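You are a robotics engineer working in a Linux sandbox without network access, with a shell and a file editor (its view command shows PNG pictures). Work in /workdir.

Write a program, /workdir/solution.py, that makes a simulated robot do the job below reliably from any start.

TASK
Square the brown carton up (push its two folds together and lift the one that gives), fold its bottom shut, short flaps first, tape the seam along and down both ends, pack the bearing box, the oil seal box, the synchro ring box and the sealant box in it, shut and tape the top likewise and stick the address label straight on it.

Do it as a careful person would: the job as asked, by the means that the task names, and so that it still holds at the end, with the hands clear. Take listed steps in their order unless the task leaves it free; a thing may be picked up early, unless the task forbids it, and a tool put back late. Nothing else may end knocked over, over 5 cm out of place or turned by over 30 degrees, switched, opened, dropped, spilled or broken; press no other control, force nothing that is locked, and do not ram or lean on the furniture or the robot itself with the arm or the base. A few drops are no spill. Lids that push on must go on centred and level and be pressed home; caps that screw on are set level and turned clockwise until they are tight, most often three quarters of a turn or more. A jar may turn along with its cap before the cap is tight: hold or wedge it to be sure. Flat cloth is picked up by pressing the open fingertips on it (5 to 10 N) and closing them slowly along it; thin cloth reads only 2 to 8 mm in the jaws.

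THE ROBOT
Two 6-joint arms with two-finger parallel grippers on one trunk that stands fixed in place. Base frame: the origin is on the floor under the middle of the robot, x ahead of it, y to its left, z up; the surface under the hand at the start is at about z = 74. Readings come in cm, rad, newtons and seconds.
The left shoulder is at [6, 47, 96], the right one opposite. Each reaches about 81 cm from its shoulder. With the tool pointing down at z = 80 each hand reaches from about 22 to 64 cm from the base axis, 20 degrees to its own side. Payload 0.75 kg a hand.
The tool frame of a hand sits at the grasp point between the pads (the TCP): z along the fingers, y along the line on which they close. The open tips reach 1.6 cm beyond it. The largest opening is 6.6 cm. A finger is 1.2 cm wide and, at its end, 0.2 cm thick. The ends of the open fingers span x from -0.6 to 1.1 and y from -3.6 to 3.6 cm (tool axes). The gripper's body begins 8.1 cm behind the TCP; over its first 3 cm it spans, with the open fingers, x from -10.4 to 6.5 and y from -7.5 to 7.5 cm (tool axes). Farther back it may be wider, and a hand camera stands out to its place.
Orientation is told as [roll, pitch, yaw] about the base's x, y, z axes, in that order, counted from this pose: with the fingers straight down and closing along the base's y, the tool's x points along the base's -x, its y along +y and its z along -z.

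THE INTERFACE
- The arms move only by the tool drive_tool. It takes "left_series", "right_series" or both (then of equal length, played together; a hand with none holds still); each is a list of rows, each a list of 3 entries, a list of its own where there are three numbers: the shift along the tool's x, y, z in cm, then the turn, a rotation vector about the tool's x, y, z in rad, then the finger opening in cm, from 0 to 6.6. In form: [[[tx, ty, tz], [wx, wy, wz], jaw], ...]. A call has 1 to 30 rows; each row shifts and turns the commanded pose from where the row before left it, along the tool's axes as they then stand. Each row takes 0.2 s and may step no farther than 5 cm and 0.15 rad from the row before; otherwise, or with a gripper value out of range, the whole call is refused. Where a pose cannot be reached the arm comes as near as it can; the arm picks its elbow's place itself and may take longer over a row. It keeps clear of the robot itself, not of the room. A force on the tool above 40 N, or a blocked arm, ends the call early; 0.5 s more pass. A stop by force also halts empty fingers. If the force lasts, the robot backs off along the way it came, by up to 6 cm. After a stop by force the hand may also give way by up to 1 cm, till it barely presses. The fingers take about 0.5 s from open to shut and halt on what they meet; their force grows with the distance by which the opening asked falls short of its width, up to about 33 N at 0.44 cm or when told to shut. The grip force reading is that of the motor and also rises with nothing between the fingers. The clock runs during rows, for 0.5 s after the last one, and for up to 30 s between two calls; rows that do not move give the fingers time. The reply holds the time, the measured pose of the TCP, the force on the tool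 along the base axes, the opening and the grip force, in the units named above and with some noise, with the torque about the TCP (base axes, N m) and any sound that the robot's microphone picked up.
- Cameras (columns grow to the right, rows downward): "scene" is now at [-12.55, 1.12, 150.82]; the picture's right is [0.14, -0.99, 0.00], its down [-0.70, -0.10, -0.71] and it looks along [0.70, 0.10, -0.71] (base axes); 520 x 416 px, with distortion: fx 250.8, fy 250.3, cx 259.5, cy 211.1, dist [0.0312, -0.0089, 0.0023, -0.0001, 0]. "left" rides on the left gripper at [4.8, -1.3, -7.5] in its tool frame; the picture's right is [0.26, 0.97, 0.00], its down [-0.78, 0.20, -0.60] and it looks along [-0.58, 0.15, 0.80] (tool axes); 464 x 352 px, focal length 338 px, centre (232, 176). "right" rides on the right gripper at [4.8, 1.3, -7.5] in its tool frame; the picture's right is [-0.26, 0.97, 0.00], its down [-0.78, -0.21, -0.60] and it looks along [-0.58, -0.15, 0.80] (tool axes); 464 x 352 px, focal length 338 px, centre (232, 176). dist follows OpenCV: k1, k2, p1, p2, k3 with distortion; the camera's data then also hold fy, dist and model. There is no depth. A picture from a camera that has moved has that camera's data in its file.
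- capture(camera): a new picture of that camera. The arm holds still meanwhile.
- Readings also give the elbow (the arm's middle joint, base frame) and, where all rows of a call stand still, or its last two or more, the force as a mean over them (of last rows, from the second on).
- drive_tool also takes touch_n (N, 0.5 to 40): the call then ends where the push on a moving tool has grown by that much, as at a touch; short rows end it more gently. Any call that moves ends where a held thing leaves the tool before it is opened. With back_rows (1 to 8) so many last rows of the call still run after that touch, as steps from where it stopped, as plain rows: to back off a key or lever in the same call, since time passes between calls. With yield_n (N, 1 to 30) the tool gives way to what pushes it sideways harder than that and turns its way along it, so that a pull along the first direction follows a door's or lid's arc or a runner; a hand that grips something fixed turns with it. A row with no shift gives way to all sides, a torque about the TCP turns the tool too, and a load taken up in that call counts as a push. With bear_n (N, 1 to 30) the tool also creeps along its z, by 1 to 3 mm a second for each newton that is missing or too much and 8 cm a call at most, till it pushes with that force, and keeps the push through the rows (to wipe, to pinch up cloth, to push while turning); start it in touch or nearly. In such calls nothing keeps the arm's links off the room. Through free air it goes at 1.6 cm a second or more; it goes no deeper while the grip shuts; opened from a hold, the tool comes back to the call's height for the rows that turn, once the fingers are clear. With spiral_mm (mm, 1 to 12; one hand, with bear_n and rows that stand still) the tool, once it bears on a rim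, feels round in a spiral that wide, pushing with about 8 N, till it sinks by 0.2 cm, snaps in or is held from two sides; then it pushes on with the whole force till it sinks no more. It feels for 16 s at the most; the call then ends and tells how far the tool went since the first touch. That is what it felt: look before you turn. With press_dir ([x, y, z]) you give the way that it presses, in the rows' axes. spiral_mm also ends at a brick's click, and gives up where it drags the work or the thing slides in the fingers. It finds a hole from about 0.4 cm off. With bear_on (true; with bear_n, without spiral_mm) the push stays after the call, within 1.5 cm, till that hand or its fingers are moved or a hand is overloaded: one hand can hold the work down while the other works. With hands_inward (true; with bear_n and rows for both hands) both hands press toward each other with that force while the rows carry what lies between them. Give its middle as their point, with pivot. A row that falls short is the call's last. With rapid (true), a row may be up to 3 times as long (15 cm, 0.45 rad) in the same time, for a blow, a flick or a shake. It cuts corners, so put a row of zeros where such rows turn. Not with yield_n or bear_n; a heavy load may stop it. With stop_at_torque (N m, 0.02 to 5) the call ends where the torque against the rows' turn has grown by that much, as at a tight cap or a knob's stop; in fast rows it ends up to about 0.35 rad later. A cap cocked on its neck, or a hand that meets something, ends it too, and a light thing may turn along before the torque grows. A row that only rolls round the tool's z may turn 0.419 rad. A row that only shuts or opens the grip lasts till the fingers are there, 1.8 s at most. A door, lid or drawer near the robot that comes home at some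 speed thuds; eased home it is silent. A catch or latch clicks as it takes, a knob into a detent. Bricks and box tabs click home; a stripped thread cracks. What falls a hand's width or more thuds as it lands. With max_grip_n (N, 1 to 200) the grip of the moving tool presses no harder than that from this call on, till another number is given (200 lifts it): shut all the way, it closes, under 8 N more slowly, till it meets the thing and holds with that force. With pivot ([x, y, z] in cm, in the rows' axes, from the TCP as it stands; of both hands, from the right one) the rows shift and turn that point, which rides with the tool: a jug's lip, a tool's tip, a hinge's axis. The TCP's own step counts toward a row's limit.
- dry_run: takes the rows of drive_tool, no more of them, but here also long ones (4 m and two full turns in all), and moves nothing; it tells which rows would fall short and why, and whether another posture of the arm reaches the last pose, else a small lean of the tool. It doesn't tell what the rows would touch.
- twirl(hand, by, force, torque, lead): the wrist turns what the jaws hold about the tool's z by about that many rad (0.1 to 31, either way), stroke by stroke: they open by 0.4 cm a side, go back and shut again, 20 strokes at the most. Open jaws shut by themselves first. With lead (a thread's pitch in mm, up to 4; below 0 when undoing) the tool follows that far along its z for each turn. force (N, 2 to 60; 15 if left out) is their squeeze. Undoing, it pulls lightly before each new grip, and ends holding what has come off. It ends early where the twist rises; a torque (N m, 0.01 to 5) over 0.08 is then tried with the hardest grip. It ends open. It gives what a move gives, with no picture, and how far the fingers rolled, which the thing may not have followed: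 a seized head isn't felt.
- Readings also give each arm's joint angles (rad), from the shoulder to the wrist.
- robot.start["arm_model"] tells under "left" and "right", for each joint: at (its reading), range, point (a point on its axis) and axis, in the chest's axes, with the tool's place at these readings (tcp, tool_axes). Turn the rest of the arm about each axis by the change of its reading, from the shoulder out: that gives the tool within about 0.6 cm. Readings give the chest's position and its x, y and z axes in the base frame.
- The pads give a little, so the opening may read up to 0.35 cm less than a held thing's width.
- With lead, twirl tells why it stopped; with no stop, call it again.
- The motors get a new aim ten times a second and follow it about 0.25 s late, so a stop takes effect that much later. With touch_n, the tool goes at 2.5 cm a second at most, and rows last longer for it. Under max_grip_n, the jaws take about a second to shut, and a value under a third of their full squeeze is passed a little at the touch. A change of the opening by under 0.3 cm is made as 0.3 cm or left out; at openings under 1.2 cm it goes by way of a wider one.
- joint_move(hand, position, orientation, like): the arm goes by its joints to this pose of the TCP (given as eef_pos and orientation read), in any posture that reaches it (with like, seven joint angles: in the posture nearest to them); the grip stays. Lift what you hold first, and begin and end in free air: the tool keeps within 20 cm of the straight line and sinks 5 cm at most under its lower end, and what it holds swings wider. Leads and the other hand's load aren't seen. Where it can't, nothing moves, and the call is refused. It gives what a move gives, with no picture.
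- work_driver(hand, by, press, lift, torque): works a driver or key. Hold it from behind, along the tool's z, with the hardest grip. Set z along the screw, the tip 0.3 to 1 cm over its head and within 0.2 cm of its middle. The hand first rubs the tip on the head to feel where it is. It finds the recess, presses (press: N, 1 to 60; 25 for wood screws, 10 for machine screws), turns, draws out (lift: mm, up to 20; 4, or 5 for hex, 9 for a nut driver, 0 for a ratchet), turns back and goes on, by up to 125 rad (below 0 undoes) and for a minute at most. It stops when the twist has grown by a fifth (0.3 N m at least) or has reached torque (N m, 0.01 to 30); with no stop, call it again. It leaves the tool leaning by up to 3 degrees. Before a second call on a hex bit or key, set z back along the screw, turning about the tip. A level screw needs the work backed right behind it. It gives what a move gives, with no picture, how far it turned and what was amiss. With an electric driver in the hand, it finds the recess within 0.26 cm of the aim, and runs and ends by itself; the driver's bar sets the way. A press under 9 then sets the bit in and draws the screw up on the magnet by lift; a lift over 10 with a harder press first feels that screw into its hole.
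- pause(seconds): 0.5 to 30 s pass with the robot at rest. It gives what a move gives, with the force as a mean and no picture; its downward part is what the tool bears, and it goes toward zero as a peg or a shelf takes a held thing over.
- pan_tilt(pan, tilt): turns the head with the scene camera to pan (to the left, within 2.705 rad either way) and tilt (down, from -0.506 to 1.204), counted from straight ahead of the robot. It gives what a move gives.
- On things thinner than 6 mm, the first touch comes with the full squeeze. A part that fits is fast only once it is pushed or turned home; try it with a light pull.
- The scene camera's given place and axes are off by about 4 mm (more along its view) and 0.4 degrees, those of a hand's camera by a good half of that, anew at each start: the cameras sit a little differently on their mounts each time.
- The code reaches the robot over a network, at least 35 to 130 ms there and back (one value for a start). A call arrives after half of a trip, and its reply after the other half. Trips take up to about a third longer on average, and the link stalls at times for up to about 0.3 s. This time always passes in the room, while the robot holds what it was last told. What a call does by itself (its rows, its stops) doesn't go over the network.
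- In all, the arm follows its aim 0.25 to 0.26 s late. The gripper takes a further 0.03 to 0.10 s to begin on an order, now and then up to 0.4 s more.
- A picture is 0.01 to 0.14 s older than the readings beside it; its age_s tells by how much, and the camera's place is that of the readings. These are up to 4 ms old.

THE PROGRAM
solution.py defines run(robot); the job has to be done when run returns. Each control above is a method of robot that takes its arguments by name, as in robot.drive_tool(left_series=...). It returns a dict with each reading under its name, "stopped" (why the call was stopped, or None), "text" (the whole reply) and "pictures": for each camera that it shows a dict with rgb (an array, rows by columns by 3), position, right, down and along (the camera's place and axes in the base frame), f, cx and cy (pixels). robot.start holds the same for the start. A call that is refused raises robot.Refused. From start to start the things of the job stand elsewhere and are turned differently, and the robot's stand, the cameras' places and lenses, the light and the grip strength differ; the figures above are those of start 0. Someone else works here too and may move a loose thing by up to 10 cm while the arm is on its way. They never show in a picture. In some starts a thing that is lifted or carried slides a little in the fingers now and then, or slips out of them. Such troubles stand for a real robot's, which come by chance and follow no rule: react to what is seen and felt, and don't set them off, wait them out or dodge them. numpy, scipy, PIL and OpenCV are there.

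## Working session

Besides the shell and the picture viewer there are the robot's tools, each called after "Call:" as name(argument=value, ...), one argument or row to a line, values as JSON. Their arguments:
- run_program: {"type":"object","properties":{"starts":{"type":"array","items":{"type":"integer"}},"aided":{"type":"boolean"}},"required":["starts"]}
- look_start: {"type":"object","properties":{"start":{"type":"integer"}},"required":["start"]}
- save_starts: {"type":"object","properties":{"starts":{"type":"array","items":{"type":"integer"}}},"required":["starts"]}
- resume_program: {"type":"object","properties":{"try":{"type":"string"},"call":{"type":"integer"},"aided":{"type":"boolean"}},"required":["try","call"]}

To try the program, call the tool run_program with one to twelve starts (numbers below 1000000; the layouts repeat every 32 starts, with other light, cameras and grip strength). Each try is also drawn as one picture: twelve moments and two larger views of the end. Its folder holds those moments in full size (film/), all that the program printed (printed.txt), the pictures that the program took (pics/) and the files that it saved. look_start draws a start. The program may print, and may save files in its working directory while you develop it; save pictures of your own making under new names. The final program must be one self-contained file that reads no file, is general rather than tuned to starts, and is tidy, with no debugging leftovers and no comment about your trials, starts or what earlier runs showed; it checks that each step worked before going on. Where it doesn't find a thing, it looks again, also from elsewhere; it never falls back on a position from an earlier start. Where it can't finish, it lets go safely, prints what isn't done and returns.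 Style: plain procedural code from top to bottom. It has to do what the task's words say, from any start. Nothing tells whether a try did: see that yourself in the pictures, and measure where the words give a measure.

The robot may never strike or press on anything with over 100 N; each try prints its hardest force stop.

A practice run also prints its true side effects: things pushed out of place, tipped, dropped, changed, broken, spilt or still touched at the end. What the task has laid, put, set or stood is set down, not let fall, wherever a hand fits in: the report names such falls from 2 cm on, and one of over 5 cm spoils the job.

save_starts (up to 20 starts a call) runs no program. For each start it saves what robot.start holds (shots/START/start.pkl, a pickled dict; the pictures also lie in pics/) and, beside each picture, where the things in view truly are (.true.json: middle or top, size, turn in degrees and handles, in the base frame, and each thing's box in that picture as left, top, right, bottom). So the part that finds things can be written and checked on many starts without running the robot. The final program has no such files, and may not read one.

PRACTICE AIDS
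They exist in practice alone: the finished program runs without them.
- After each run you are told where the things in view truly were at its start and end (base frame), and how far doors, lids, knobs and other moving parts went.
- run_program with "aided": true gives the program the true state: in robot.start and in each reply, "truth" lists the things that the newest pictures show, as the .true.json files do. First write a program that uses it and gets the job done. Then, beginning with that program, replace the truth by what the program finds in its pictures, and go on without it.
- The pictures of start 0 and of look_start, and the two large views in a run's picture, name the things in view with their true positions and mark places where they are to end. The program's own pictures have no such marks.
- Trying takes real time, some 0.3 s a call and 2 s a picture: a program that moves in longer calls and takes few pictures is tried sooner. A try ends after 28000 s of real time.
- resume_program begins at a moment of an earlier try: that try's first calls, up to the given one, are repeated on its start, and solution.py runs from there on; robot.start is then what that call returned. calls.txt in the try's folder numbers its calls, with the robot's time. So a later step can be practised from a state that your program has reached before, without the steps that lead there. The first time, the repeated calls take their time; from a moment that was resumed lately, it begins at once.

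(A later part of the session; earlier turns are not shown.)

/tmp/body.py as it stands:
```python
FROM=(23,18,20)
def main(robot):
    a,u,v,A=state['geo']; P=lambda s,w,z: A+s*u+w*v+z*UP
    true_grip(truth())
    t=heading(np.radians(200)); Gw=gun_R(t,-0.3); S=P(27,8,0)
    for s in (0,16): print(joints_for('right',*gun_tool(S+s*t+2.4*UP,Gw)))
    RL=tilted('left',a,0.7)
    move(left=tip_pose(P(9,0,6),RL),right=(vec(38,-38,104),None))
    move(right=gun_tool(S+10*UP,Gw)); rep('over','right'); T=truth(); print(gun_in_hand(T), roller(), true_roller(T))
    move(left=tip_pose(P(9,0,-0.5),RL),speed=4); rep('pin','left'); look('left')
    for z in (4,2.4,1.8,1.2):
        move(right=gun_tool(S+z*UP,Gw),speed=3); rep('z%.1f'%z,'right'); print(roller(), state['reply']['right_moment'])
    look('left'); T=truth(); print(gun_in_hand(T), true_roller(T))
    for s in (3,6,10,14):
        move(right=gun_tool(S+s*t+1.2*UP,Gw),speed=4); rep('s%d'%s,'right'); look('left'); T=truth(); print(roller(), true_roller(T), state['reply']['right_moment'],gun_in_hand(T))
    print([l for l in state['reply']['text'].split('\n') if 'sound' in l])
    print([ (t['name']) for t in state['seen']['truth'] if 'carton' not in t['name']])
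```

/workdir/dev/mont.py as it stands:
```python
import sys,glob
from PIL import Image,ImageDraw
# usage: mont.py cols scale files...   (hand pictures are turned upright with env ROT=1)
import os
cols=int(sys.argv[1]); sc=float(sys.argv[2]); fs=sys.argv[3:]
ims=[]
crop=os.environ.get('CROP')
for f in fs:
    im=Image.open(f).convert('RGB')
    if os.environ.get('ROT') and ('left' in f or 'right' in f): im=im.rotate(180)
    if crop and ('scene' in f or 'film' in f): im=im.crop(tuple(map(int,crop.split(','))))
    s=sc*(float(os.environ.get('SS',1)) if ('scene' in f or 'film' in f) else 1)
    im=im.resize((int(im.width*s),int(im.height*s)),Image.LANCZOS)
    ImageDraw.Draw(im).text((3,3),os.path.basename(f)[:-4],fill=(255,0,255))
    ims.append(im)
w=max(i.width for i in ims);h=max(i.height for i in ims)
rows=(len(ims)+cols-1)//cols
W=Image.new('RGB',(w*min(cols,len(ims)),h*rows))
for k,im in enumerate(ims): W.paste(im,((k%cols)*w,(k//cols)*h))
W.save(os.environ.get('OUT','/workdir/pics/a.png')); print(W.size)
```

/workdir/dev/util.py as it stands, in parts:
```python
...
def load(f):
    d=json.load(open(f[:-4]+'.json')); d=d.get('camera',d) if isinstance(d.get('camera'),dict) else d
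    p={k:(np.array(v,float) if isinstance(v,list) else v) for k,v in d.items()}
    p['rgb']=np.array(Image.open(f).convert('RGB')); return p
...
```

```bash
mkdir -p /workdir/src; cd /workdir; cat > src/a_core.py <<'EOF'
"""Erect, tape, pack, close and label a carton with a two-armed robot. Lengths in cm, angles in rad."""
import cv2
import numpy as np
from scipy import ndimage, optimize
from scipy.spatial.transform import Rotation

TABLE = 74.0
UP = np.array([0.0, 0.0, 1.0])
HANDS = ('left', 'right')
SIDE = {'left': 1, 'right': -1}

# The arms
SHOULDER = {'left': np.array([6.0, 47.0, 96.0]), 'right': np.array([6.0, -47.0, 96.0])}
UPPER_ARM, FOREARM, WRIST_TO_TCP, ELBOW_KINK = 30.59, 30.0, 20.0, 0.196
TCP_TO_TIP = 1.6
OPEN = 6.6
POINTING_DOWN = np.diag([-1.0, 1.0, -1.0])
# Balls that cover a hand, in tool axes: x, y, z, radius
HAND_BALLS = np.array([[0, s * y, z, r] for s in (-1, 1) for y, z, r in
                       ((0.3, 0.6, 1.0), (3.3, 0.6, 1.0), (1.5, -2, 1.6), (4.0, -2, 1.6), (2, -5.5, 2.3),
                        (4.8, -5.5, 2.3), (2, -10.3, 3.0), (5.4, -10.3, 3.0))]
                      + [[-8, 0, -11, 3.0], [-4.5, 0, -13.5, 3.0], [4.8, 0, -9, 2.2], [0, 0, -15, 3.8], [0, 0, -20, 3.8]])

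# The carton, measured between its creases
LENGTH, WIDTH, HEIGHT, FLAP, CARD = 22.0, 15.0, 10.1, 7.5, 0.35

state = {}


class Failed(Exception):
    """A step can't be done; the message says which."""


# ---------------------------------------------------------------- geometry

def vec(*values):
    return np.array(values, float)


def unit(v):
    return np.asarray(v, float) / np.linalg.norm(v)


def level(v):
    return np.asarray(v, float) * (1, 1, 0)


def heading(angle):
    return vec(np.cos(angle), np.sin(angle), 0)


def bearing(v):
    return np.arctan2(v[1], v[0])


def wrap(angle, period=2 * np.pi):
    return (angle + period / 2) % period - period / 2


def turn(axis, angle):
    return Rotation.from_rotvec(unit(axis) * angle).as_matrix()


def rotvec(R):
    return Rotation.from_matrix(R).as_rotvec()


def frame(z, y):
    z = unit(z)
    y = unit(y - z * (y @ z))
    return np.stack([np.cross(y, z), y, z], 1)


def tilted(toward, tilt, roll=0.0):
    """Tool axes with the fingers tilted from straight down toward a level direction, closing level at roll 0."""
    return frame(-UP * np.cos(tilt) + toward * np.sin(tilt), np.cross(UP, toward)) @ turn(UP, roll)


def tip_at(point, R, *jaw):
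    """The pose that has the middle of the fingertips at a point."""
    return (np.asarray(point, float) - TCP_TO_TIP * R[:, 2], R) + jaw


# ---------------------------------------------------------------- kinematics

def joints_for(hand, p, R, flip=False):
    """Waist, shoulder, elbow and three wrist angles for a pose."""
    wrist = p - WRIST_TO_TCP * R[:, 2] - SHOULDER[hand]
    bend = np.arccos(np.clip((wrist @ wrist - UPPER_ARM ** 2 - FOREARM ** 2) / (2 * UPPER_ARM * FOREARM), -1, 1))
    lean = (np.arctan2(np.hypot(*wrist[:2]), wrist[2])
            - np.arctan2(FOREARM * np.sin(bend), UPPER_ARM + FOREARM * np.cos(bend)))
    M = (turn(UP, bearing(wrist)) @ turn((0, 1, 0), lean + bend)).T @ R
    twist, pitch, roll = np.arctan2(M[1, 2], M[0, 2]), np.arccos(np.clip(M[2, 2], -1, 1)), np.arctan2(M[2, 1], -M[2, 0])
    if flip:
        twist, pitch, roll = wrap(twist + np.pi), -pitch, wrap(roll + np.pi)
    return vec(bearing(wrist), lean - ELBOW_KINK, bend + ELBOW_KINK, twist, pitch, roll)


def slack(hand, p, R, flip=False):
    """How far a pose is inside the joint ranges; below 0 it is out of reach."""
    q = joints_for(hand, p, R, flip)
    return min(1.2 - q[1], q[2] - 0.55, 3.0 - q[2], 3.05 - abs(q[3]), 2.15 - q[4], q[4] + 1.8, 3.05 - abs(q[5]))


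def arm_at(hand, q):
    """TCP, tool axes and the forearm's direction for rows of joint angles."""
    q = np.atleast_2d(q)
    upper = Rotation.from_euler('ZY', np.stack([q[:, 0], q[:, 1] + ELBOW_KINK], 1)).as_matrix()
    fore = Rotation.from_euler('ZY', np.stack([q[:, 0], q[:, 1] + q[:, 2]], 1)).as_matrix()
    R = fore @ Rotation.from_euler('ZYZ', q[:, 3:]).as_matrix()
    p = SHOULDER[hand] + UPPER_ARM * upper[:, :, 2] + FOREARM * fore[:, :, 2] + WRIST_TO_TCP * R[:, :, 2]
    return p, R, fore[:, :, 2]


def arm_balls(hand, q):
    """Centres (rows by balls by 3) and radii of balls that cover the hand and forearm."""
    p, R, fore = arm_at(hand, q)
    centres = p[:, None] + np.einsum('nij,kj->nki', R, HAND_BALLS[:, :3])
    forearm = centres[:, -1:] - fore[:, None] * vec(6, 12, 18, 24, 30)[:, None]
    return np.concatenate([centres, forearm], 1), np.r_[HAND_BALLS[:, 3], [3.6] * 5]


def clearance(hand, q):
    """For rows of joint angles, the least distance to the furniture, the things and the other arm."""
    centres, radii = arm_balls(hand, q)
    nearest = np.full(len(centres), 99.0)
    for middle, axes, size in state['obstacles'].values():
        outside = np.abs((centres - middle) @ axes) - np.asarray(size) / 2
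        distance = np.linalg.norm(np.maximum(outside, 0), axis=2) + np.minimum(outside.max(2), 0)
        nearest = np.minimum(nearest, (distance - radii).min(1))
    others, other_radii = arm_balls(other(hand), joints(other(hand)))
    between = np.linalg.norm(centres[:, :, None] - others[0], axis=3) - radii[:, None] - other_radii
    return np.minimum(nearest, between.min((1, 2)))


# ---------------------------------------------------------------- readings

def other(hand):
    return 'left' if hand == 'right' else 'right'


def measured(hand):
    reply = state['reply']
    return (np.array(reply[hand + '_eef_pos'], float),
            Rotation.from_euler('xyz', reply[hand + '_orientation']).as_matrix() @ POINTING_DOWN)


def tip(hand):
    p, R = measured(hand)
    return p + TCP_TO_TIP * R[:, 2]


def gap(hand):
    return state['reply'][hand + '_finger_gap']


def joints(hand):
    q = state['reply'][hand + '_joint angles']
    sign = -SIDE[hand]
    return vec(sign * q[0], q[1], q[3], sign * q[4], q[5], sign * q[6])


# ---------------------------------------------------------------- motion
# For each hand, 'goal' is the pose wanted, 'trim' the shift and turn added to it against sag and
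# friction, and 'aim' the pose that the robot was last told.

def begin(robot):
    state.update(robot=robot, reply=robot.start, goal={}, aim={}, trim={}, jaw={h: OPEN for h in HANDS})
    state['obstacles'] = {'table': (vec(60, 0, TABLE - 10), np.eye(3), (200, 300, 20)),
                          'robot base': (vec(-2.2, 0, 73.3), np.eye(3), (40, 120, 20)),
                          'leaflet and wall': (vec(92, 0, 90), np.eye(3), (40, 300, 32))}
    for hand in HANDS:
        restart(hand, measured(hand))


def restart(hand, pose):
    state['goal'][hand] = state['aim'][hand] = pose
    state['trim'][hand] = np.zeros(6)


def drive(paths, **options):
    """Play rows of (position, axes, opening) for one hand or both; returns why the robot stopped, if it did."""
    for first in range(0, max(map(len, paths.values())), 30):
        series = {}
        for hand, path in paths.items():
            rows = []
            for p1, R1, jaw in path[first:first + 30]:
                p, R = state['aim'][hand]
                rows.append([(R.T @ (p1 - p)).tolist(), rotvec(R.T @ R1).tolist(), float(jaw)])
                state['aim'][hand] = (p1, R1)
            series[hand + '_series'] = rows
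        reply = state['reply'] = state['robot'].drive_tool(**series, **options)
        if reply['stopped'] or 'out of reach' in reply['text']:
            for hand in HANDS if reply['stopped'] else paths:
                restart(hand, measured(hand))
            return reply['stopped'] or 'out of reach'
    return None


def move(speed=12.0, spin=0.6, **arguments):
    """Straight moves: left= and right= take a pose (position, axes[, opening]) or a list of them."""
    routes = {h: arguments.pop(h) for h in HANDS if h in arguments}
    routes = {h: [route] if isinstance(route, tuple) else route for h, route in routes.items()}
    last = {h: state['aim'][h] for h in routes}
    paths = {h: [] for h in routes}
    for i in range(max(map(len, routes.values()))):
        steps = {}
        for hand, route in routes.items():
            p, R, *jaw = route[min(i, len(route) - 1)]
            state['goal'][hand], trim = (p, R), state['trim'][hand]
            state['jaw'][hand] = jaw[0] if jaw else state['jaw'][hand]
            R = Rotation.from_rotvec(trim[3:]).as_matrix() @ R
            steps[hand] = (p + trim[:3] - last[hand][0], rotvec(last[hand][1].T @ R))
        seconds = max(max(np.linalg.norm(d) / speed, np.linalg.norm(w) / spin) for d, w in steps.values())
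        count = max(1, int(np.ceil(seconds / 0.2)))
        for hand, (d, w) in steps.items():
            p, R = last[hand][:2]
            paths[hand] += [(p + d * k / count, R @ Rotation.from_rotvec(w * k / count).as_matrix(), state['jaw'][hand])
                            for k in range(1, count + 1)]
            last[hand] = paths[hand][-1]
    return drive(paths, **arguments)


def correct(hand, pressing=(), gain=0.8):
    """Add what the hand misses its goal by to its trim, except along the directions in which it presses."""
    (p, R), (p_now, R_now) = state['goal'][hand], measured(hand)
    miss = p - p_now
    for direction in pressing:
        miss = miss - direction * (miss @ direction)
    limit = np.repeat([5.0, 0.15], 3)
    state['trim'][hand] = np.clip(state['trim'][hand] + gain * np.r_[miss, rotvec(R @ R_now.T)], -limit, limit)


def steer(hand, poses, speed=8.0, pressing=()):
    """Go through the poses one call at a time, correcting after each."""
    for pose in poses:
        stopped = move(speed, **{hand: pose})
        if stopped:
            return stopped
        correct(hand, pressing)
    return None


def shifted(hand, by, *jaw):
    p, R = state['goal'][hand]
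    return (p + by, R) + jaw


def set_jaw(hand, opening, **options):
    state['jaw'][hand] = opening
    return drive({hand: [state['aim'][hand] + (opening,)] * 4}, **options)


def joint_move(hand, q):
    """Go to joint angles along a straight line in joint space, in halves where the robot refuses the whole."""
    p, R, _ = arm_at(hand, q)
    sign = -SIDE[hand]
    like = [float(a) for a in (sign * q[0], q[1], 0.0, q[2], sign * q[3], q[4], sign * q[5])]
    try:
        state['reply'] = state['robot'].joint_move(
            hand=hand, position=p[0].tolist(), like=like,
            orientation=Rotation.from_matrix(R[0] @ POINTING_DOWN).as_euler('xyz').tolist())
    except state['robot'].Refused as refusal:
        if np.abs(q - joints(hand)).max() < 0.4:
            raise Failed('the %s arm has no way on: %s' % (hand, refusal))
        joint_move(hand, (q + joints(hand)) / 2)
        joint_move(hand, q)
        return
    restart(hand, measured(hand) if state['reply']['stopped'] else (p[0], R[0]))


def raised(hand, q, lift):
    """Joint angles with the tool higher up, and drawn toward the shoulder as far as that takes."""
    p, R, _ = arm_at(hand, q)
    wrist = p[0] - WRIST_TO_TCP * R[0][:, 2] + lift * UP - SHOULDER[hand]
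    wrist[:2] *= min(1.0, np.sqrt(max(57.0 ** 2 - wrist[2] ** 2, 400)) / np.hypot(*wrist[:2]))
    lifted = joints_for(hand, SHOULDER[hand] + wrist + WRIST_TO_TCP * R[0][:, 2], R[0], q[4] < 0)
    if np.abs(lifted[3:] - q[3:]).max() > 1.2 or lifted[4] > 2.1 or np.abs(lifted[3:]).max() > 3.05:
        lifted[3:] = q[3:]
    return lifted


def travel(hand, pose, flip=False):
    """Go from free air to a pose in free air, lifting the way as far as it takes to pass clear of everything."""
    if slack(hand, *pose[:2], flip) < -0.1:
        raise Failed('the %s arm does not reach %s' % (hand, np.round(pose[0])))
    start, end = joints(hand), joints_for(hand, *pose[:2], flip)
    along = np.linspace(0, 1, 24)[:, None]
    at_start, at_end = clearance(hand, start)[0], clearance(hand, end)[0]
    best = None
    for first, second in sorted(((a, b) for a in range(0, 36, 7) for b in range(0, 36, 7)), key=sum):
        stops = [start] + [raised(hand, q, lift) for q, lift in ((start, first), (end, second)) if lift] + [end]
        q = np.concatenate([a + (b - a) * along for a, b in zip(stops, stops[1:])])
        wanted = np.minimum(4.0, np.minimum(at_start - 0.5 + 6 * np.abs(q - start).max(1),
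                                            at_end - 0.5 + 6 * np.abs(q - end).max(1)))
        spare = (clearance(hand, q) - wanted).min()
        if best is None or spare > best[0]:
            best = (spare, stops)
        if spare >= 0:
            break
    for q in best[1][1:]:
        joint_move(hand, q)
    if len(pose) > 2 and pose[2] != state['jaw'][hand]:
        set_jaw(hand, pose[2])


def park(hand):
    """Put a hand up at its own side, out of the way and out of the scene camera's view of the work."""
    travel(hand, (vec(30, 50 * SIDE[hand], 108), tilted(heading(0), 0.5)))


def feel_table(hand, point, R):
    """The height that the fingertips read when they rest on the table at a point."""
    steer(hand, [tip_at(level(point) + (TABLE + z) * UP, R) for z in (3.0, 1.5)])
    height = tip(hand)[2]
    for z in np.arange(0.0, -3.0, -0.7):
        move(4, **{hand: tip_at(level(point) + (TABLE + z) * UP, R)})
        sunk, height = height - tip(hand)[2], tip(hand)[2]
        if sunk < 0.15 and height < TABLE + 1.4:
            break
    return height
EOF
cat > src/z_dbg.py <<'EOF'


# ================= development aids
import pickle, copy, glob, os, sys
np.set_printoptions(precision=2, suppress=True, linewidth=190)
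Rot = Rotation
DBG = {'n': 0, 'log': {}, 'calls': [], 'marks': {}}
FROM = ()
class Proxy:
    def __init__(s, r): s.r = r; s.start = r.start; s.Refused = r.Refused
    def __getattr__(s, name):
        f = getattr(s.r, name)
        def g(**k):
            try: out = f(**k)
            except s.Refused as e:
                DBG['n'] += 1; print('REFUSED', name, str(e)[:200]); raise
            DBG['n'] += 1
            if out.get('stopped'): print('#%d STOP' % DBG['n'], name, out['stopped'][:110])
            if 'out of reach' in out['text']: print('#%d OUT OF REACH' % DBG['n'], [l[:150] for l in out['text'].split('\n') if 'out of reach' in l])
            snd = [l[:100] for l in out['text'].split('\n') if 'sound' in l]
            if snd: print('#%d' % DBG['n'], snd)
            DBG['calls'].append((DBG['n'], name, copy.deepcopy(state.get('aim')), {a: b for a, b in k.items() if 'series' not in a}, {a: b for a, b in out.items() if a != 'pictures'}))
            if 'truth' in out: DBG['truth'] = {t['name'].replace('brown carton ', ''): t for t in out['truth']}
            return out
        return g
def mark(tag=''):
    DBG['log'][DBG['n']] = copy.deepcopy({k: v for k, v in state.items() if k != 'robot'})
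    if tag: DBG['marks'][tag] = DBG['n']; print('MARK', tag, 'call', DBG['n'])
def force(h):
    r = state['reply']; return np.array(r.get(h + '_mean force', r[h + '_contact_force']), float)
def rep(tag, *hands):
    mark()
    for h in hands or HANDS:
        p, R = measured(h); a, Ra = state['goal'][h]
        print('#%d %s %s tip' % (DBG['n'], tag, h[0]), tip(h).round(1), 'miss', (p - a).round(1), np.degrees(rotvec(R @ Ra.T)).round(0), 'trim', state['trim'][h][:3].round(1), 'F', force(h).round(0), 'gap', gap(h), 'q', joints(h).round(1))
def truth(cam='scene'):
    state['robot'].capture(camera=cam); mark()
    return DBG.get('truth', {})
def true_carton(T):
    th = None
    for k in ('left wall', 'right wall'):
        if k in T: th = np.radians(T[k]['now'])
    if 'back wall' in T: th = np.radians(180 - T['back wall']['now'])
    if th is None: th = np.pi / 2
    X, Y, Z = np.eye(3); e = vec(np.cos(th), 0, np.sin(th)); ne = vec(-np.sin(th), 0, np.cos(th))
    mid = {'front': (11 * X - .175 * Z, -X, 5.05), 'right': (22 * X + 7.5 * e - .175 * ne, -e, 4.68), 'back': (11 * X + 15 * e + .175 * Z, X, 5.05), 'left': (7.5 * e + .175 * ne, e, 4.68)}
    m, w = [], []
    for n, (c, ax, d) in mid.items():
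        for end, sg in (('bottom', -1), ('top', 1)):
            t = T.get('%s %s flap' % (n, end))
            if t: m += [c + sg * d * Y, c + sg * d * Y - sg * 6 * ax]; w += [vec(*t['pivot']), vec(*t['pivot']) + 6 * vec(*t['axis'])]
        t = T.get(n + ' wall')
        if t: m += [c, c - 6 * Y]; w += [vec(*t['centre']), vec(*t['centre']) + 6 * vec(*t['axis'])]
    m, w = np.array(m), np.array(w)
    R = Rot.align_vectors(w - w.mean(0), m - m.mean(0))[0].as_matrix()
    o = w.mean(0) - R @ m.mean(0)
    return o, R, th
def brief(tag='', *hands):
    T = truth()
    try: o, R, th = true_carton(T)
    except Exception as e: print(tag, 'no carton truth'); return T, None, None
    c = o + R @ vec(11 + 7.5 * np.cos(th), 0, 7.5 * np.sin(th))
    print('#%d' % DBG['n'], tag, 'A', o.round(1), 'c', c.round(1), 'yaw %.0f up %.0f' % (np.degrees(bearing(R[:, 0])), np.degrees(np.arcsin(R[2, 0]))), 'v', R[:, 1].round(2), 'th %.0f' % np.degrees(th), ' '.join('%s=%.0f' % (k.replace(' bottom flap','B').replace(' top flap','T'), t['now']) for k, t in sorted(T.items()) if 'flap' in k and abs(t['now']) > 1.5), *['%s %s' % (h[0], tip(h).round(1)) for h in hands])
    return T, c, R
def run(robot):
    begin(Proxy(robot))
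    if 'truth' in robot.start: DBG['truth'] = {t['name'].replace('brown carton ', ''): t for t in robot.start['truth']}
    if FROM:
        d = glob.glob('/workdir/runs/%03d_*' % FROM[0])[0]
        old = pickle.load(open(d + '/log.pkl', 'rb'))
        state.update(old['log'][FROM[1]]); DBG['n'] = FROM[1]
        DBG['log'] = {k: v for k, v in old['log'].items() if k <= FROM[1]}
        if 'left_eef_pos' in robot.start: state['reply'] = robot.start
    try: main(state['robot'])
    except Failed as e: print('FAILED', e)
    finally:
        mark(); pickle.dump(DBG, open('log.pkl', 'wb'))
EOF
cat > src/b_truth.py <<'EOF'


# ================= perception from the truth (development only)
BOXES = {'bearing box': (5.2, 5.2, 2.2), 'oil seal box': (5.5, 5.5, 2.0), 'synchro ring box': (5.6, 5.6, 3.0), 'sealant box': (11.5, 3.4, 2.8)}
def head(pan, tilt=0.85):
    state['reply'] = state['robot'].pan_tilt(pan=pan, tilt=tilt)
def survey():
    T = {}
    for pan in (0.2, -0.35):
        head(pan); T.update(truth())
    head(-0.15)
    for name, key, h in (('order board', 'board', 4.0), ('red tape gun', 'gun', None), ('label feeder', 'feeder', None)):
        t = T[name]; size = vec(*t['size']); c = vec(*t['centre'])
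        if h: size[2] = h; c[2] = TABLE + h / 2
        state['obstacles'][key] = (c, turn(UP, np.radians(t['yaw'])), size)
    t = T['red tape gun']; G = turn(UP, np.radians(t['yaw']))
    state['gun'] = (vec(*t['centre']) + G @ vec(14.15, -5.05, 0), G)
    t = T['address label']; f = heading(np.radians(t['yaw'] + 90))
    state['label'] = (vec(*t['centre']) - 5.7 * f, f)
    state['boxes'] = {k: (vec(*T[k]['centre']), np.radians(T[k]['yaw'])) for k in BOXES}
def see_tube():
    """fold A on the table, direction from A to B, wall angle"""
    T = truth(); o, R, th = true_carton(T)
    return level(o) + TABLE * UP, unit(level(R[:, 0])), th
def see_box():
    """centre, level direction of the long axis (away from the robot), flap angles by place"""
    T = truth(); o, R, th = true_carton(T)
    c = o + R @ vec(11 + 7.5 * np.cos(th), 0, 7.5 * np.sin(th))
    f = unit(level(R[:, 0])); s = np.sign(f[0]); f = f * s
    end = 'top' if R[2, 1] > 0 else 'bottom'
    back_left = R[:, 2] @ np.cross(UP, f) > 0
    names = {'far': 'right' if s > 0 else 'left', 'near': 'left' if s > 0 else 'right', 'left': 'back' if back_left else 'front', 'right': 'front' if back_left else 'back'}
    return c, f, {k: np.radians(T.get('%s %s flap' % (v, end), {'now': np.nan})['now']) for k, v in names.items()}
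EOF
cat > dev/mk.sh <<'EOF'
#!/bin/bash
# mk.sh < body  -> solution.py from src/*.py (or $PARTS)
cd /workdir; { cat ${PARTS:-src/*.py}; cat; } > solution.py; python3 -m py_compile solution.py && rm -rf __pycache__
EOF
cat > src/c_open.py <<'EOF'


# ---------------------------------------------------------------- squaring the carton up
# The tube lies on a long wall. A is the fold at its left end, u points from A along that wall, and the
# short walls stand at the wall angle; the other fold, C, is the upper right corner.

def tube_corner(A, u, angle):
    return A + (LENGTH + WIDTH * np.cos(angle)) * u + (CARD + WIDTH * np.sin(angle)) * UP


def note_tube(A, u, angle):
    C = tube_corner(A, u, angle)
    state['obstacles']['carton'] = ((A + C) / 2, np.stack([u, np.cross(UP, u), UP], 1),
                                    ((C - A) @ u + 1, HEIGHT + 2 * FLAP, C[2] - TABLE + 1))


def backstop(A, u, ahead, height, tilt=0.33):
    """The left hand, shut, with the front edge of its tips against fold A."""
    return tip_at(A + (ahead - 0.6) * u + height * UP, tilted(u, tilt), 0.0)


def hook(point, u, tilt=0.3, finger=1):
    """The right hand, open along the tube, with its outer (1) or inner (-1) fingertip at a point."""
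    R = tilted(-u, tilt, np.pi / 2)
    return tip_at(point - finger * 2.5 * R[:, 1] * np.sign(R[:, 1] @ u), R, 5.0)


def square_up():
    A, u, angle = see_tube()
    note_tube(A, u, angle)
    C = tube_corner(A, u, angle)
    travel('left', backstop(A, u, -1.5, 7))
    travel('right', hook(C + 7 * u + 7 * UP, u))
    left_floor = feel_table('left', A - 2.1 * u, tilted(u, 0.33)) - TABLE
    R = state['goal']['right'][1]
    right_floor = feel_table('right', C + 3.2 * u, R) - TABLE - 2.5 * np.sin(0.3)
    print('floors', left_floor, right_floor); rep('floor')
EOF
dev/mk.sh <<'EOF'
def main(robot):
    for h in HANDS: park(h)
    survey(); print(state['obstacles']); mark('parked')
    A,u,angle=see_tube(); C=tube_corner(A,u,angle)
    for r in (np.pi/2,-np.pi/2): print(joints_for('right',*tip_at(C,tilted(-u,.3,r))))
EOF
```

```text
(no output)
```

Call:
run_program(
  starts=[15],
  aided=true,
)

```text
start 15: the program crashed; ended at 8 s after 7 calls; force stops 0; side effects: none; picture: runs/066_start15/film.png
truly, at the start (base frame, cm): brown carton middle [42.5, -2.5, 74.2], turned -90.0 degrees; bearing box middle [33.5, 17.7, 76.0], turned -86.0 degrees; brown carton inside top [38.0, -2.5, 81.8], turned -90.0 degrees; oil seal box middle [33.8, 27.3, 75.9], turned -95.0 degrees; synchro ring box middle [47.5, 17.7, 76.4], turned -93.0 degrees; sealant box middle [47.0, 27.3, 76.3], turned 2.0 degrees; address label middle [63.4, 18.0, 81.5], turned -90.0 degrees; order board middle [42.0, 22.5, 74.4], turned -90.0 degrees; brown carton left bottom flap middle [34.0, 1.0, 74.8], turned to 0.0 degrees (shut 90.0, open 0.0); brown carton front bottom flap middle [33.6, -2.5, 74.2], turned to 0.0 degrees (shut 90.0, open 0.0); brown carton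 back bottom flap middle [33.6, -17.5, 75.1], turned to 0.0 degrees (shut 90.0, open 0.0); brown carton left wall middle [42.5, 1.0, 74.8], turned to 2.0 degrees (shut 90.0, open 0.0); brown carton back wall middle [42.5, -17.5, 75.1], turned to 178.0 degrees (shut 90.0, open 0.0); brown carton left top flap middle [51.0, 1.0, 74.8], turned to 0.0 degrees (shut 90.0, open 0.0); label feeder middle [66.0, 18.0, 77.7], turned -90.0 degrees; brown carton front top flap middle [51.4, -2.5, 74.2], turned to 0.0 degrees (shut 90.0, open 0.0)
truly, at the end (base frame, cm): brown carton middle [42.5, -2.5, 74.2], turned -90.0 degrees; bearing box middle [33.5, 17.7, 76.0], turned -86.0 degrees; brown carton inside top [38.0, -2.5, 81.8], turned -90.0 degrees; oil seal box middle [33.8, 27.3, 75.9], turned -95.0 degrees; synchro ring box middle [47.5, 17.7, 76.4], turned -93.0 degrees; sealant box middle [47.0, 27.3, 76.3], turned 2.0 degrees; address label middle [63.4, 18.0, 81.5], turned -90.0 degrees; red tape gun middle [45.0, -40.0, 76.9], turned 0.0 degrees; needle bearing middle [54.0, 66.0, 76.2], turned -13.0 degrees; order board middle [42.0, 22.5, 74.4], turned -90.0 degrees
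truly, parts that move: brown carton left bottom flap turns from 90 (shut) to 0 (open) degrees: 0 at the start, 0 to 0 on the way, 0 at the end; brown carton front bottom flap turns from 90 (shut) to 0 (open) degrees: 0 at the start, 0 to 0 on the way, 0 at the end; brown carton back bottom flap turns from 90 (shut) to 0 (open) degrees: 0 at the start, 0 to 0 on the way, 0 at the end; brown carton left wall turns from 90 (shut) to 0 (open) degrees: 2 at the start, 2 to 2 on the way, 2 at the end; brown carton back wall turns from 90 (shut) to 0 (open) degrees: 178 at the start, 178 to 178 on the way, 178 at the end; brown carton left top flap turns from 90 (shut) to 0 (open) degrees: 0 at the start, 0 to 0 on the way, 0 at the end; brown carton front top flap turns from 90 (shut) to 0 (open) degrees: 0 at the start, 0 to 0 on the way, 0 at the end; brown carton back top flap turns from 90 (shut) to 0 (open) degrees: 0 at the start, 0 to 0 on the way, 0 at the end
Traceback (most recent call last):
  File "solution.py", line 465, in run
    try: main(state['robot'])
         ~~~~^^^^^^^^^^^^^^^^
  File "solution.py", line 471, in main
    survey(); print(state['obstacles']); mark('parked')
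    ~~~~~~^^
  File "solution.py", line 334, in survey
    t = T[name]; size = vec(*t['size']); c = vec(*t['centre'])
        ~^^^^^^
KeyError: 'label feeder'
```

```bash
cd /workdir; cat runs/066_start15/calls.txt | cut -c1-150; python3 dev/mont.py 2 1.5 runs/066_start15/pics/*_scene.png
```

```text
1 1.7 s joint_move
2 4.0 s joint_move
3 5.2 s pan_tilt
4 5.3 s capture
5 6.8 s pan_tilt
6 6.9 s capture
7 8.1 s pan_tilt
(1560, 1248)
```

View /workdir/pics/a.png

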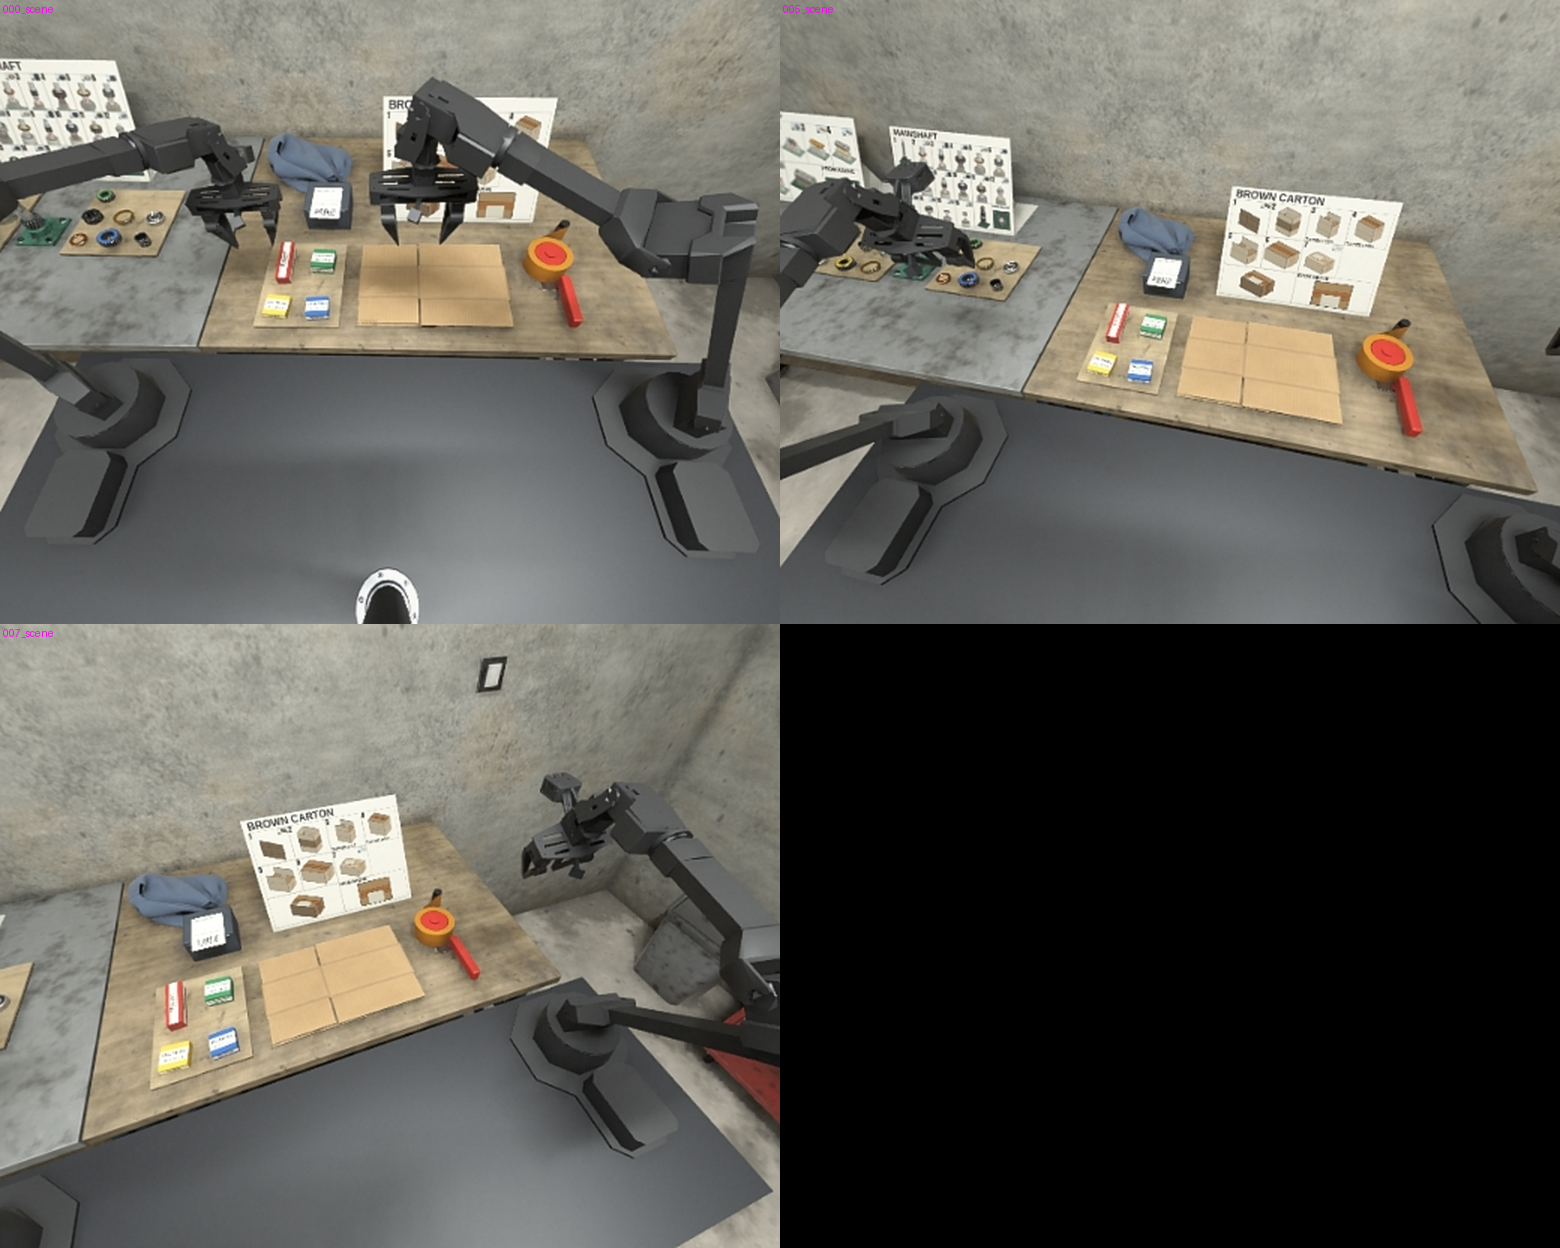

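```bash
cd /workdir; python3 - <<'EOF'
import re
s=open('src/b_truth.py').read()
s=s.replace(", ('label feeder', 'feeder', None))",")").replace("    T = {}\n","    T = dict(DBG['truth'])\n")
s=s.replace("    state['boxes'] =","    state['obstacles']['feeder'] = (vec(*t['centre']) + 2.6 * f - 3.75 * UP, turn(UP, bearing(f)), (12, 12, 7.5))\n    state['boxes'] =")
open('src/b_truth.py','w').write(s)
EOF
cat > src/c_open.py <<'EOF'


# ---------------------------------------------------------------- squaring the carton up
# The tube lies on a long wall. A is the fold at its left end, u points from A along that wall, and the
# short walls stand at the wall angle; the other fold, C, is the upper right corner.

HOOK = 5.0


def tube_corner(A, u, angle):
    return A + (LENGTH + WIDTH * np.cos(angle)) * u + (CARD + WIDTH * np.sin(angle)) * UP


def note_tube(A, u, angle):
    C = tube_corner(A, u, angle)
    state['obstacles']['carton'] = ((A + C) / 2, np.stack([u, np.cross(UP, u), UP], 1),
                                    ((C - A) @ u + 1, HEIGHT + 2 * FLAP, C[2] - TABLE + 1))


def backstop(point, u, tilt=0.33):
    """The left hand, shut, with the front edge of its tips over a point."""
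    return tip_at(point - 0.6 * u, tilted(u, tilt), 0.0)


def hook(point, u, tilt=0.3, finger=1):
    """The right hand, open along the tube, with its outer (1) or inner (-1) fingertip at a point."""
    R = frame(-UP * np.cos(tilt) - u * np.sin(tilt), -u)
    return tip_at(point + finger * HOOK / 2 * R[:, 1], R, HOOK)


def pry(height):
    """Push the folds together, the right one at that height over the table, and lift that one."""
    A, u, angle = see_tube()
    note_tube(A, u, angle)
    C = level(tube_corner(A, u, angle)) + TABLE * UP
    travel('left', backstop(A - 1.5 * u + 6 * UP, u))
    travel('right', hook(C + 1.8 * u + 6 * UP, u))
    feel_table('left', backstop(A - 1.5 * u, u))
    floor = feel_table('right', hook(C + 1.8 * u, u))
    print('floor', floor); rep('floor')
    C = C + (floor + height) * UP
    steer('right', [hook(C + d * u + z * UP, u) for d, z in ((1.8, 0.8), (1.5, 0), (1.2, 0), (1.0, 0))], 4)
    A = A + (state['goal']['left'][0] - backstop(A, u)[0])[2] * UP
    rep('ready', 'right')
    for push, lift in ((0.2, 0), (2.0, 0.3), (3.2, 3.0), (4.2, 3.8)):
        stopped = move(3, left=backstop(A + 0.5 * push * u + 0.12 * push * UP, u), right=hook(C - push * u + lift * UP, u))
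        brief('push %.1f' % push, *HANDS); print(force('left').round(), force('right').round())
        if stopped:
            break
    return see_tube()


def raise_tube(A, u, angle):
    """Swing the walls upright, the left hand backing fold A and shoving the tube clear of the board."""
    shove = max(s for s in np.arange(0, 15.0) if s == 0 or slack('left', *backstop(A + (s + 2) * u, u, 0.55)[:2]) > 0.03)
    print('shove', shove)
    shares = np.linspace(0, 1, 7)[1:]
    for share in shares:
        now, fold = angle + share * (np.radians(97) - angle), A + shove * min(1, 1.5 * share) * u
        move(6, left=backstop(fold + 0.7 * u + 0.1 * UP, u, 0.33 + 0.25 * min(1, 1.5 * share)),
             right=hook(tube_corner(fold, u, now) - 0.5 * UP, u))
        correct('right', gain=0.5)
        correct('left', [UP], 0.5)
        brief('raise %.0f' % np.degrees(now), *HANDS)


def crease_tube():
    """Press the tube over past upright to its stop, so that it springs back square."""
    A, u, angle = see_tube()
    press = 2.2
    on_top = lambda a, depth, tilt=0.1: hook(tube_corner(A, u, a) - (HOOK - 0.8) * u + (CARD - depth) * UP, u, tilt, -1)
    move(4, right=on_top(angle, press, 0.2)); brief('pressed', *HANDS)
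    move(8, left=[shifted('left', 1.5 * UP - 3 * u), shifted('left', 14 * UP - 14 * u), shifted('left', 24 * UP - 24 * u)]); brief('left off', *HANDS)
    move(6, right=[on_top(a, press) for a in np.linspace(angle, np.radians(140), 6)[1:]]); brief('over', *HANDS)
    move(6, right=[on_top(a, d) for a, d in zip(np.radians([130, 120, 110, 100, 92]), (2, 1.8, 1.5, 1, 0.5))]); brief('back', *HANDS)
    move(8, right=shifted('right', 7 * UP)); brief('free')
EOF
python3 - <<'EOF'
s=open('/workdir/src/a_core.py').read()
i=s.index('def feel_table')
s=s[:i]+'''def feel_table(hand, pose):
    """Lower a hand to a pose that rests on the table; returns how much higher it reads there than expected."""
    p, R = pose[:2]
    steer(hand, [(p + z * UP, R) for z in (3.0, 1.5)])
    height = measured(hand)[0][2]
    for z in np.arange(0.2, -3.0, -0.6):
        move(4, **{hand: (p + z * UP, R)})
        sunk, height = height - measured(hand)[0][2], measured(hand)[0][2]
        if sunk < 0.12 and height < p[2] + 1.2:
            break
    return height - p[2]
'''
open('/workdir/src/a_core.py','w').write(s)
EOF
dev/mk.sh <<'EOF'
def main(robot):
    for h in HANDS: park(h)
    survey(); mark('parked')
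    for height in (0.8,1.05,0.6):
        A,u,angle=pry(height)
        if angle>.15: break
        move(6,left=[shifted('left',-3.5*u),shifted('left',-3.5*u+6*UP)],right=[shifted('right',5*u),shifted('right',5*u+4*UP)])
    mark('pried')
    raise_tube(A,u,angle); mark('raised')
    crease_tube(); mark('square')
EOF
```

```text
(no output)
```

Call:
run_program(
  starts=[15],
  aided=true,
)

```text
start 15: the program crashed; ended at 8 s after 8 calls; force stops 0; side effects: none; picture: runs/067_start15/film.png
truly, at the start (base frame, cm): brown carton middle [42.5, -2.5, 74.2], turned -90.0 degrees; bearing box middle [33.5, 17.7, 76.0], turned -86.0 degrees; brown carton inside top [38.0, -2.5, 81.8], turned -90.0 degrees; oil seal box middle [33.8, 27.3, 75.9], turned -95.0 degrees; synchro ring box middle [47.5, 17.7, 76.4], turned -93.0 degrees; sealant box middle [47.0, 27.3, 76.3], turned 2.0 degrees; address label middle [63.4, 18.0, 81.5], turned -90.0 degrees; order board middle [42.0, 22.5, 74.4], turned -90.0 degrees; brown carton left bottom flap middle [34.0, 1.0, 74.8], turned to 0.0 degrees (shut 90.0, open 0.0); brown carton front bottom flap middle [33.6, -2.5, 74.2], turned to 0.0 degrees (shut 90.0, open 0.0); brown carton back bottom flap middle [33.6, -17.5, 75.1], turned to 0.0 degrees (shut 90.0, open 0.0); brown carton left wall middle [42.5, 1.0, 74.8], turned to 2.0 degrees (shut 90.0, open 0.0); brown carton back wall middle [42.5, -17.5, 75.1], turned to 178.0 degrees (shut 90.0, open 0.0); brown carton left top flap middle [51.0, 1.0, 74.8], turned to 0.0 degrees (shut 90.0, open 0.0); label feeder middle [66.0, 18.0, 77.7], turned -90.0 degrees; brown carton front top flap middle [51.4, -2.5, 74.2], turned to 0.0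 degrees (shut 90.0, open 0.0)
truly, at the end (base frame, cm): brown carton middle [42.5, -2.5, 74.2], turned -90.0 degrees; bearing box middle [33.5, 17.7, 76.0], turned -86.0 degrees; brown carton inside top [38.0, -2.5, 81.8], turned -90.0 degrees; oil seal box middle [33.8, 27.3, 75.9], turned -95.0 degrees; synchro ring box middle [47.5, 17.7, 76.4], turned -93.0 degrees; sealant box middle [47.0, 27.3, 76.3], turned 2.0 degrees; address label middle [63.4, 18.0, 81.5], turned -90.0 degrees; red tape gun middle [45.0, -40.0, 76.9], turned 0.0 degrees; needle bearing middle [54.0, 66.0, 76.2], turned -13.0 degrees; order board middle [42.0, 22.5, 74.4], turned -90.0 degrees
truly, parts that move: brown carton left bottom flap turns from 90 (shut) to 0 (open) degrees: 0 at the start, 0 to 0 on the way, 0 at the end; brown carton front bottom flap turns from 90 (shut) to 0 (open) degrees: 0 at the start, 0 to 0 on the way, 0 at the end; brown carton back bottom flap turns from 90 (shut) to 0 (open) degrees: 0 at the start, 0 to 0 on the way, 0 at the end; brown carton left wall turns from 90 (shut) to 0 (open) degrees: 2 at the start, 2 to 2 on the way, 2 at the end; brown carton back wall turns from 90 (shut) to 0 (open) degrees: 178 at the start, 178 to 178 on the way, 178 at the end; brown carton left top flap turns from 90 (shut) to 0 (open) degrees: 0 at the start, 0 to 0 on the way, 0 at the end; brown carton front top flap turns from 90 (shut) to 0 (open) degrees: 0 at the start, 0 to 0 on the way, 0 at the end; brown carton back top flap turns from 90 (shut) to 0 (open) degrees: 0 at the start, 0 to 0 on the way, 0 at the end
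MARK parked call 7
solution.py:487: RuntimeWarning: Mean of empty slice.
  R = Rot.align_vectors(w - w.mean(0), m - m.mean(0))[0].as_matrix()
  ret = ret.dtype.type(ret / rcount)
Traceback (most recent call last):
  File "solution.py", line 506, in run
    try: main(state['robot'])
         ~~~~^^^^^^^^^^^^^^^^
  File "solution.py", line 514, in main
    A,u,angle=pry(height)
              ~~~^^^^^^^^
  File "solution.py", line 389, in pry
    A, u, angle = see_tube()
                  ~~~~~~~~^^
  File "solution.py", line 346, in see_tube
    T = truth(); o, R, th = true_carton(T)
                            ~~~~~~~~~~~^^^
  File "solution.py", line 487, in true_carton
    R = Rot.align_vectors(w - w.mean(0), m - m.mean(0))[0].as_matrix()
        ~~~~~~~~~~~~~~~~~^^^^^^^^^^^^^^^^^^^^^^^^^^^^^^
  File "scipy/spatial/transform/_rotation.pyx", line 3510, in scipy.spatial.transform._rotation.Rotation.align_vectors
ValueError: Expected input `a` to have shape (3,) or (N, 3), got (0,)
```

```bash
cd /workdir; head -c 4500 runs/067_start15/printed.txt
```

```text
MARK parked call 7
solution.py:487: RuntimeWarning: Mean of empty slice.
  R = Rot.align_vectors(w - w.mean(0), m - m.mean(0))[0].as_matrix()
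numpy/_core/_methods.py:144: RuntimeWarning: invalid value encountered in scalar divide
  ret = ret.dtype.type(ret / rcount)
Traceback (most recent call last):
  File "solution.py", line 506, in run
    try: main(state['robot'])
         ~~~~^^^^^^^^^^^^^^^^
  File "solution.py", line 514, in main
    A,u,angle=pry(height)
              ~~~^^^^^^^^
  File "solution.py", line 389, in pry
    A, u, angle = see_tube()
                  ~~~~~~~~^^
  File "solution.py", line 346, in see_tube
    T = truth(); o, R, th = true_carton(T)
                            ~~~~~~~~~~~^^^
  File "solution.py", line 487, in true_carton
    R = Rot.align_vectors(w - w.mean(0), m - m.mean(0))[0].as_matrix()
        ~~~~~~~~~~~~~~~~~^^^^^^^^^^^^^^^^^^^^^^^^^^^^^^
  File "scipy/spatial/transform/_rotation.pyx", line 3510, in scipy.spatial.transform._rotation.Rotation.align_vectors
ValueError: Expected input `a` to have shape (3,) or (N, 3), got (0,)
```

```bash
cd /workdir; python3 - <<'EOF'
import pickle
d=pickle.load(open('runs/067_start15/log.pkl','rb'))
for c in d['calls']: print(c[0],c[1],[t['name'].replace('brown carton ','') for t in c[4].get('truth',[])])
EOF
ls runs/067_start15/pics
```

```text
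1 joint_move ['brown carton', 'bearing box', 'inside', 'oil seal box', 'synchro ring box', 'sealant box', 'address label', 'left bottom flap', 'front bottom flap', 'back bottom flap', 'left wall', 'back wall', 'left top flap', 'front top flap', 'back top flap', 'needle bearing']
2 joint_move ['brown carton', 'bearing box', 'inside', 'oil seal box', 'synchro ring box', 'sealant box', 'address label', 'red tape gun', 'needle bearing', 'order board']
3 pan_tilt ['brown carton', 'bearing box', 'inside', 'oil seal box', 'synchro ring box', 'sealant box', 'address label', 'red tape gun', 'needle bearing', 'order board']
4 capture ['brown carton', 'bearing box', 'inside', 'oil seal box', 'synchro ring box', 'sealant box', 'address label', 'red tape gun', 'needle bearing', 'order board']
5 pan_tilt ['brown carton', 'bearing box', 'inside', 'oil seal box', 'synchro ring box', 'sealant box', 'address label', 'red tape gun', 'needle bearing', 'order board']
6 capture ['brown carton', 'bearing box', 'inside', 'oil seal box', 'synchro ring box', 'sealant box', 'address label', 'red tape gun', 'needle bearing', 'order board']
7 pan_tilt ['brown carton', 'bearing box', 'inside', 'oil seal box', 'synchro ring box', 'sealant box', 'address label', 'red tape gun', 'needle bearing', 'order board']
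8 capture ['brown carton', 'bearing box', 'inside', 'oil seal box', 'synchro ring box', 'sealant box', 'address label', 'red tape gun', 'needle bearing', 'order board']
000_left.json
000_left.png
000_right.json
000_right.png
000_scene.json
000_scene.png
005_scene.json
005_scene.png
007_scene.json
007_scene.png
009_scene.json
009_scene.png
```

```bash
cd /workdir; python3 - <<'EOF'
s=open('src/z_dbg.py').read()
s=s.replace("    m, w = np.array(m), np.array(w)\n","""    if not m:
        t = T['inside']; a = np.radians(t['yaw']); R = turn(UP, a)
        return vec(t['top'][0], t['top'][1], 74.35) + R @ vec(-11, 4.5, 0), R, np.radians(2)
    m, w = np.array(m), np.array(w)
""")
s=s.replace("def brief(tag='', *hands):\n    T = truth()","def brief(tag='', *hands):\n    T = DBG['truth']; mark()")
open('src/z_dbg.py','w').write(s)
s=open('solution.py').read()
open('/tmp/body.py','w').write(s[s.rindex('def main'):])
EOF
dev/mk.sh < /tmp/body.py
```

```text
(no output)
```

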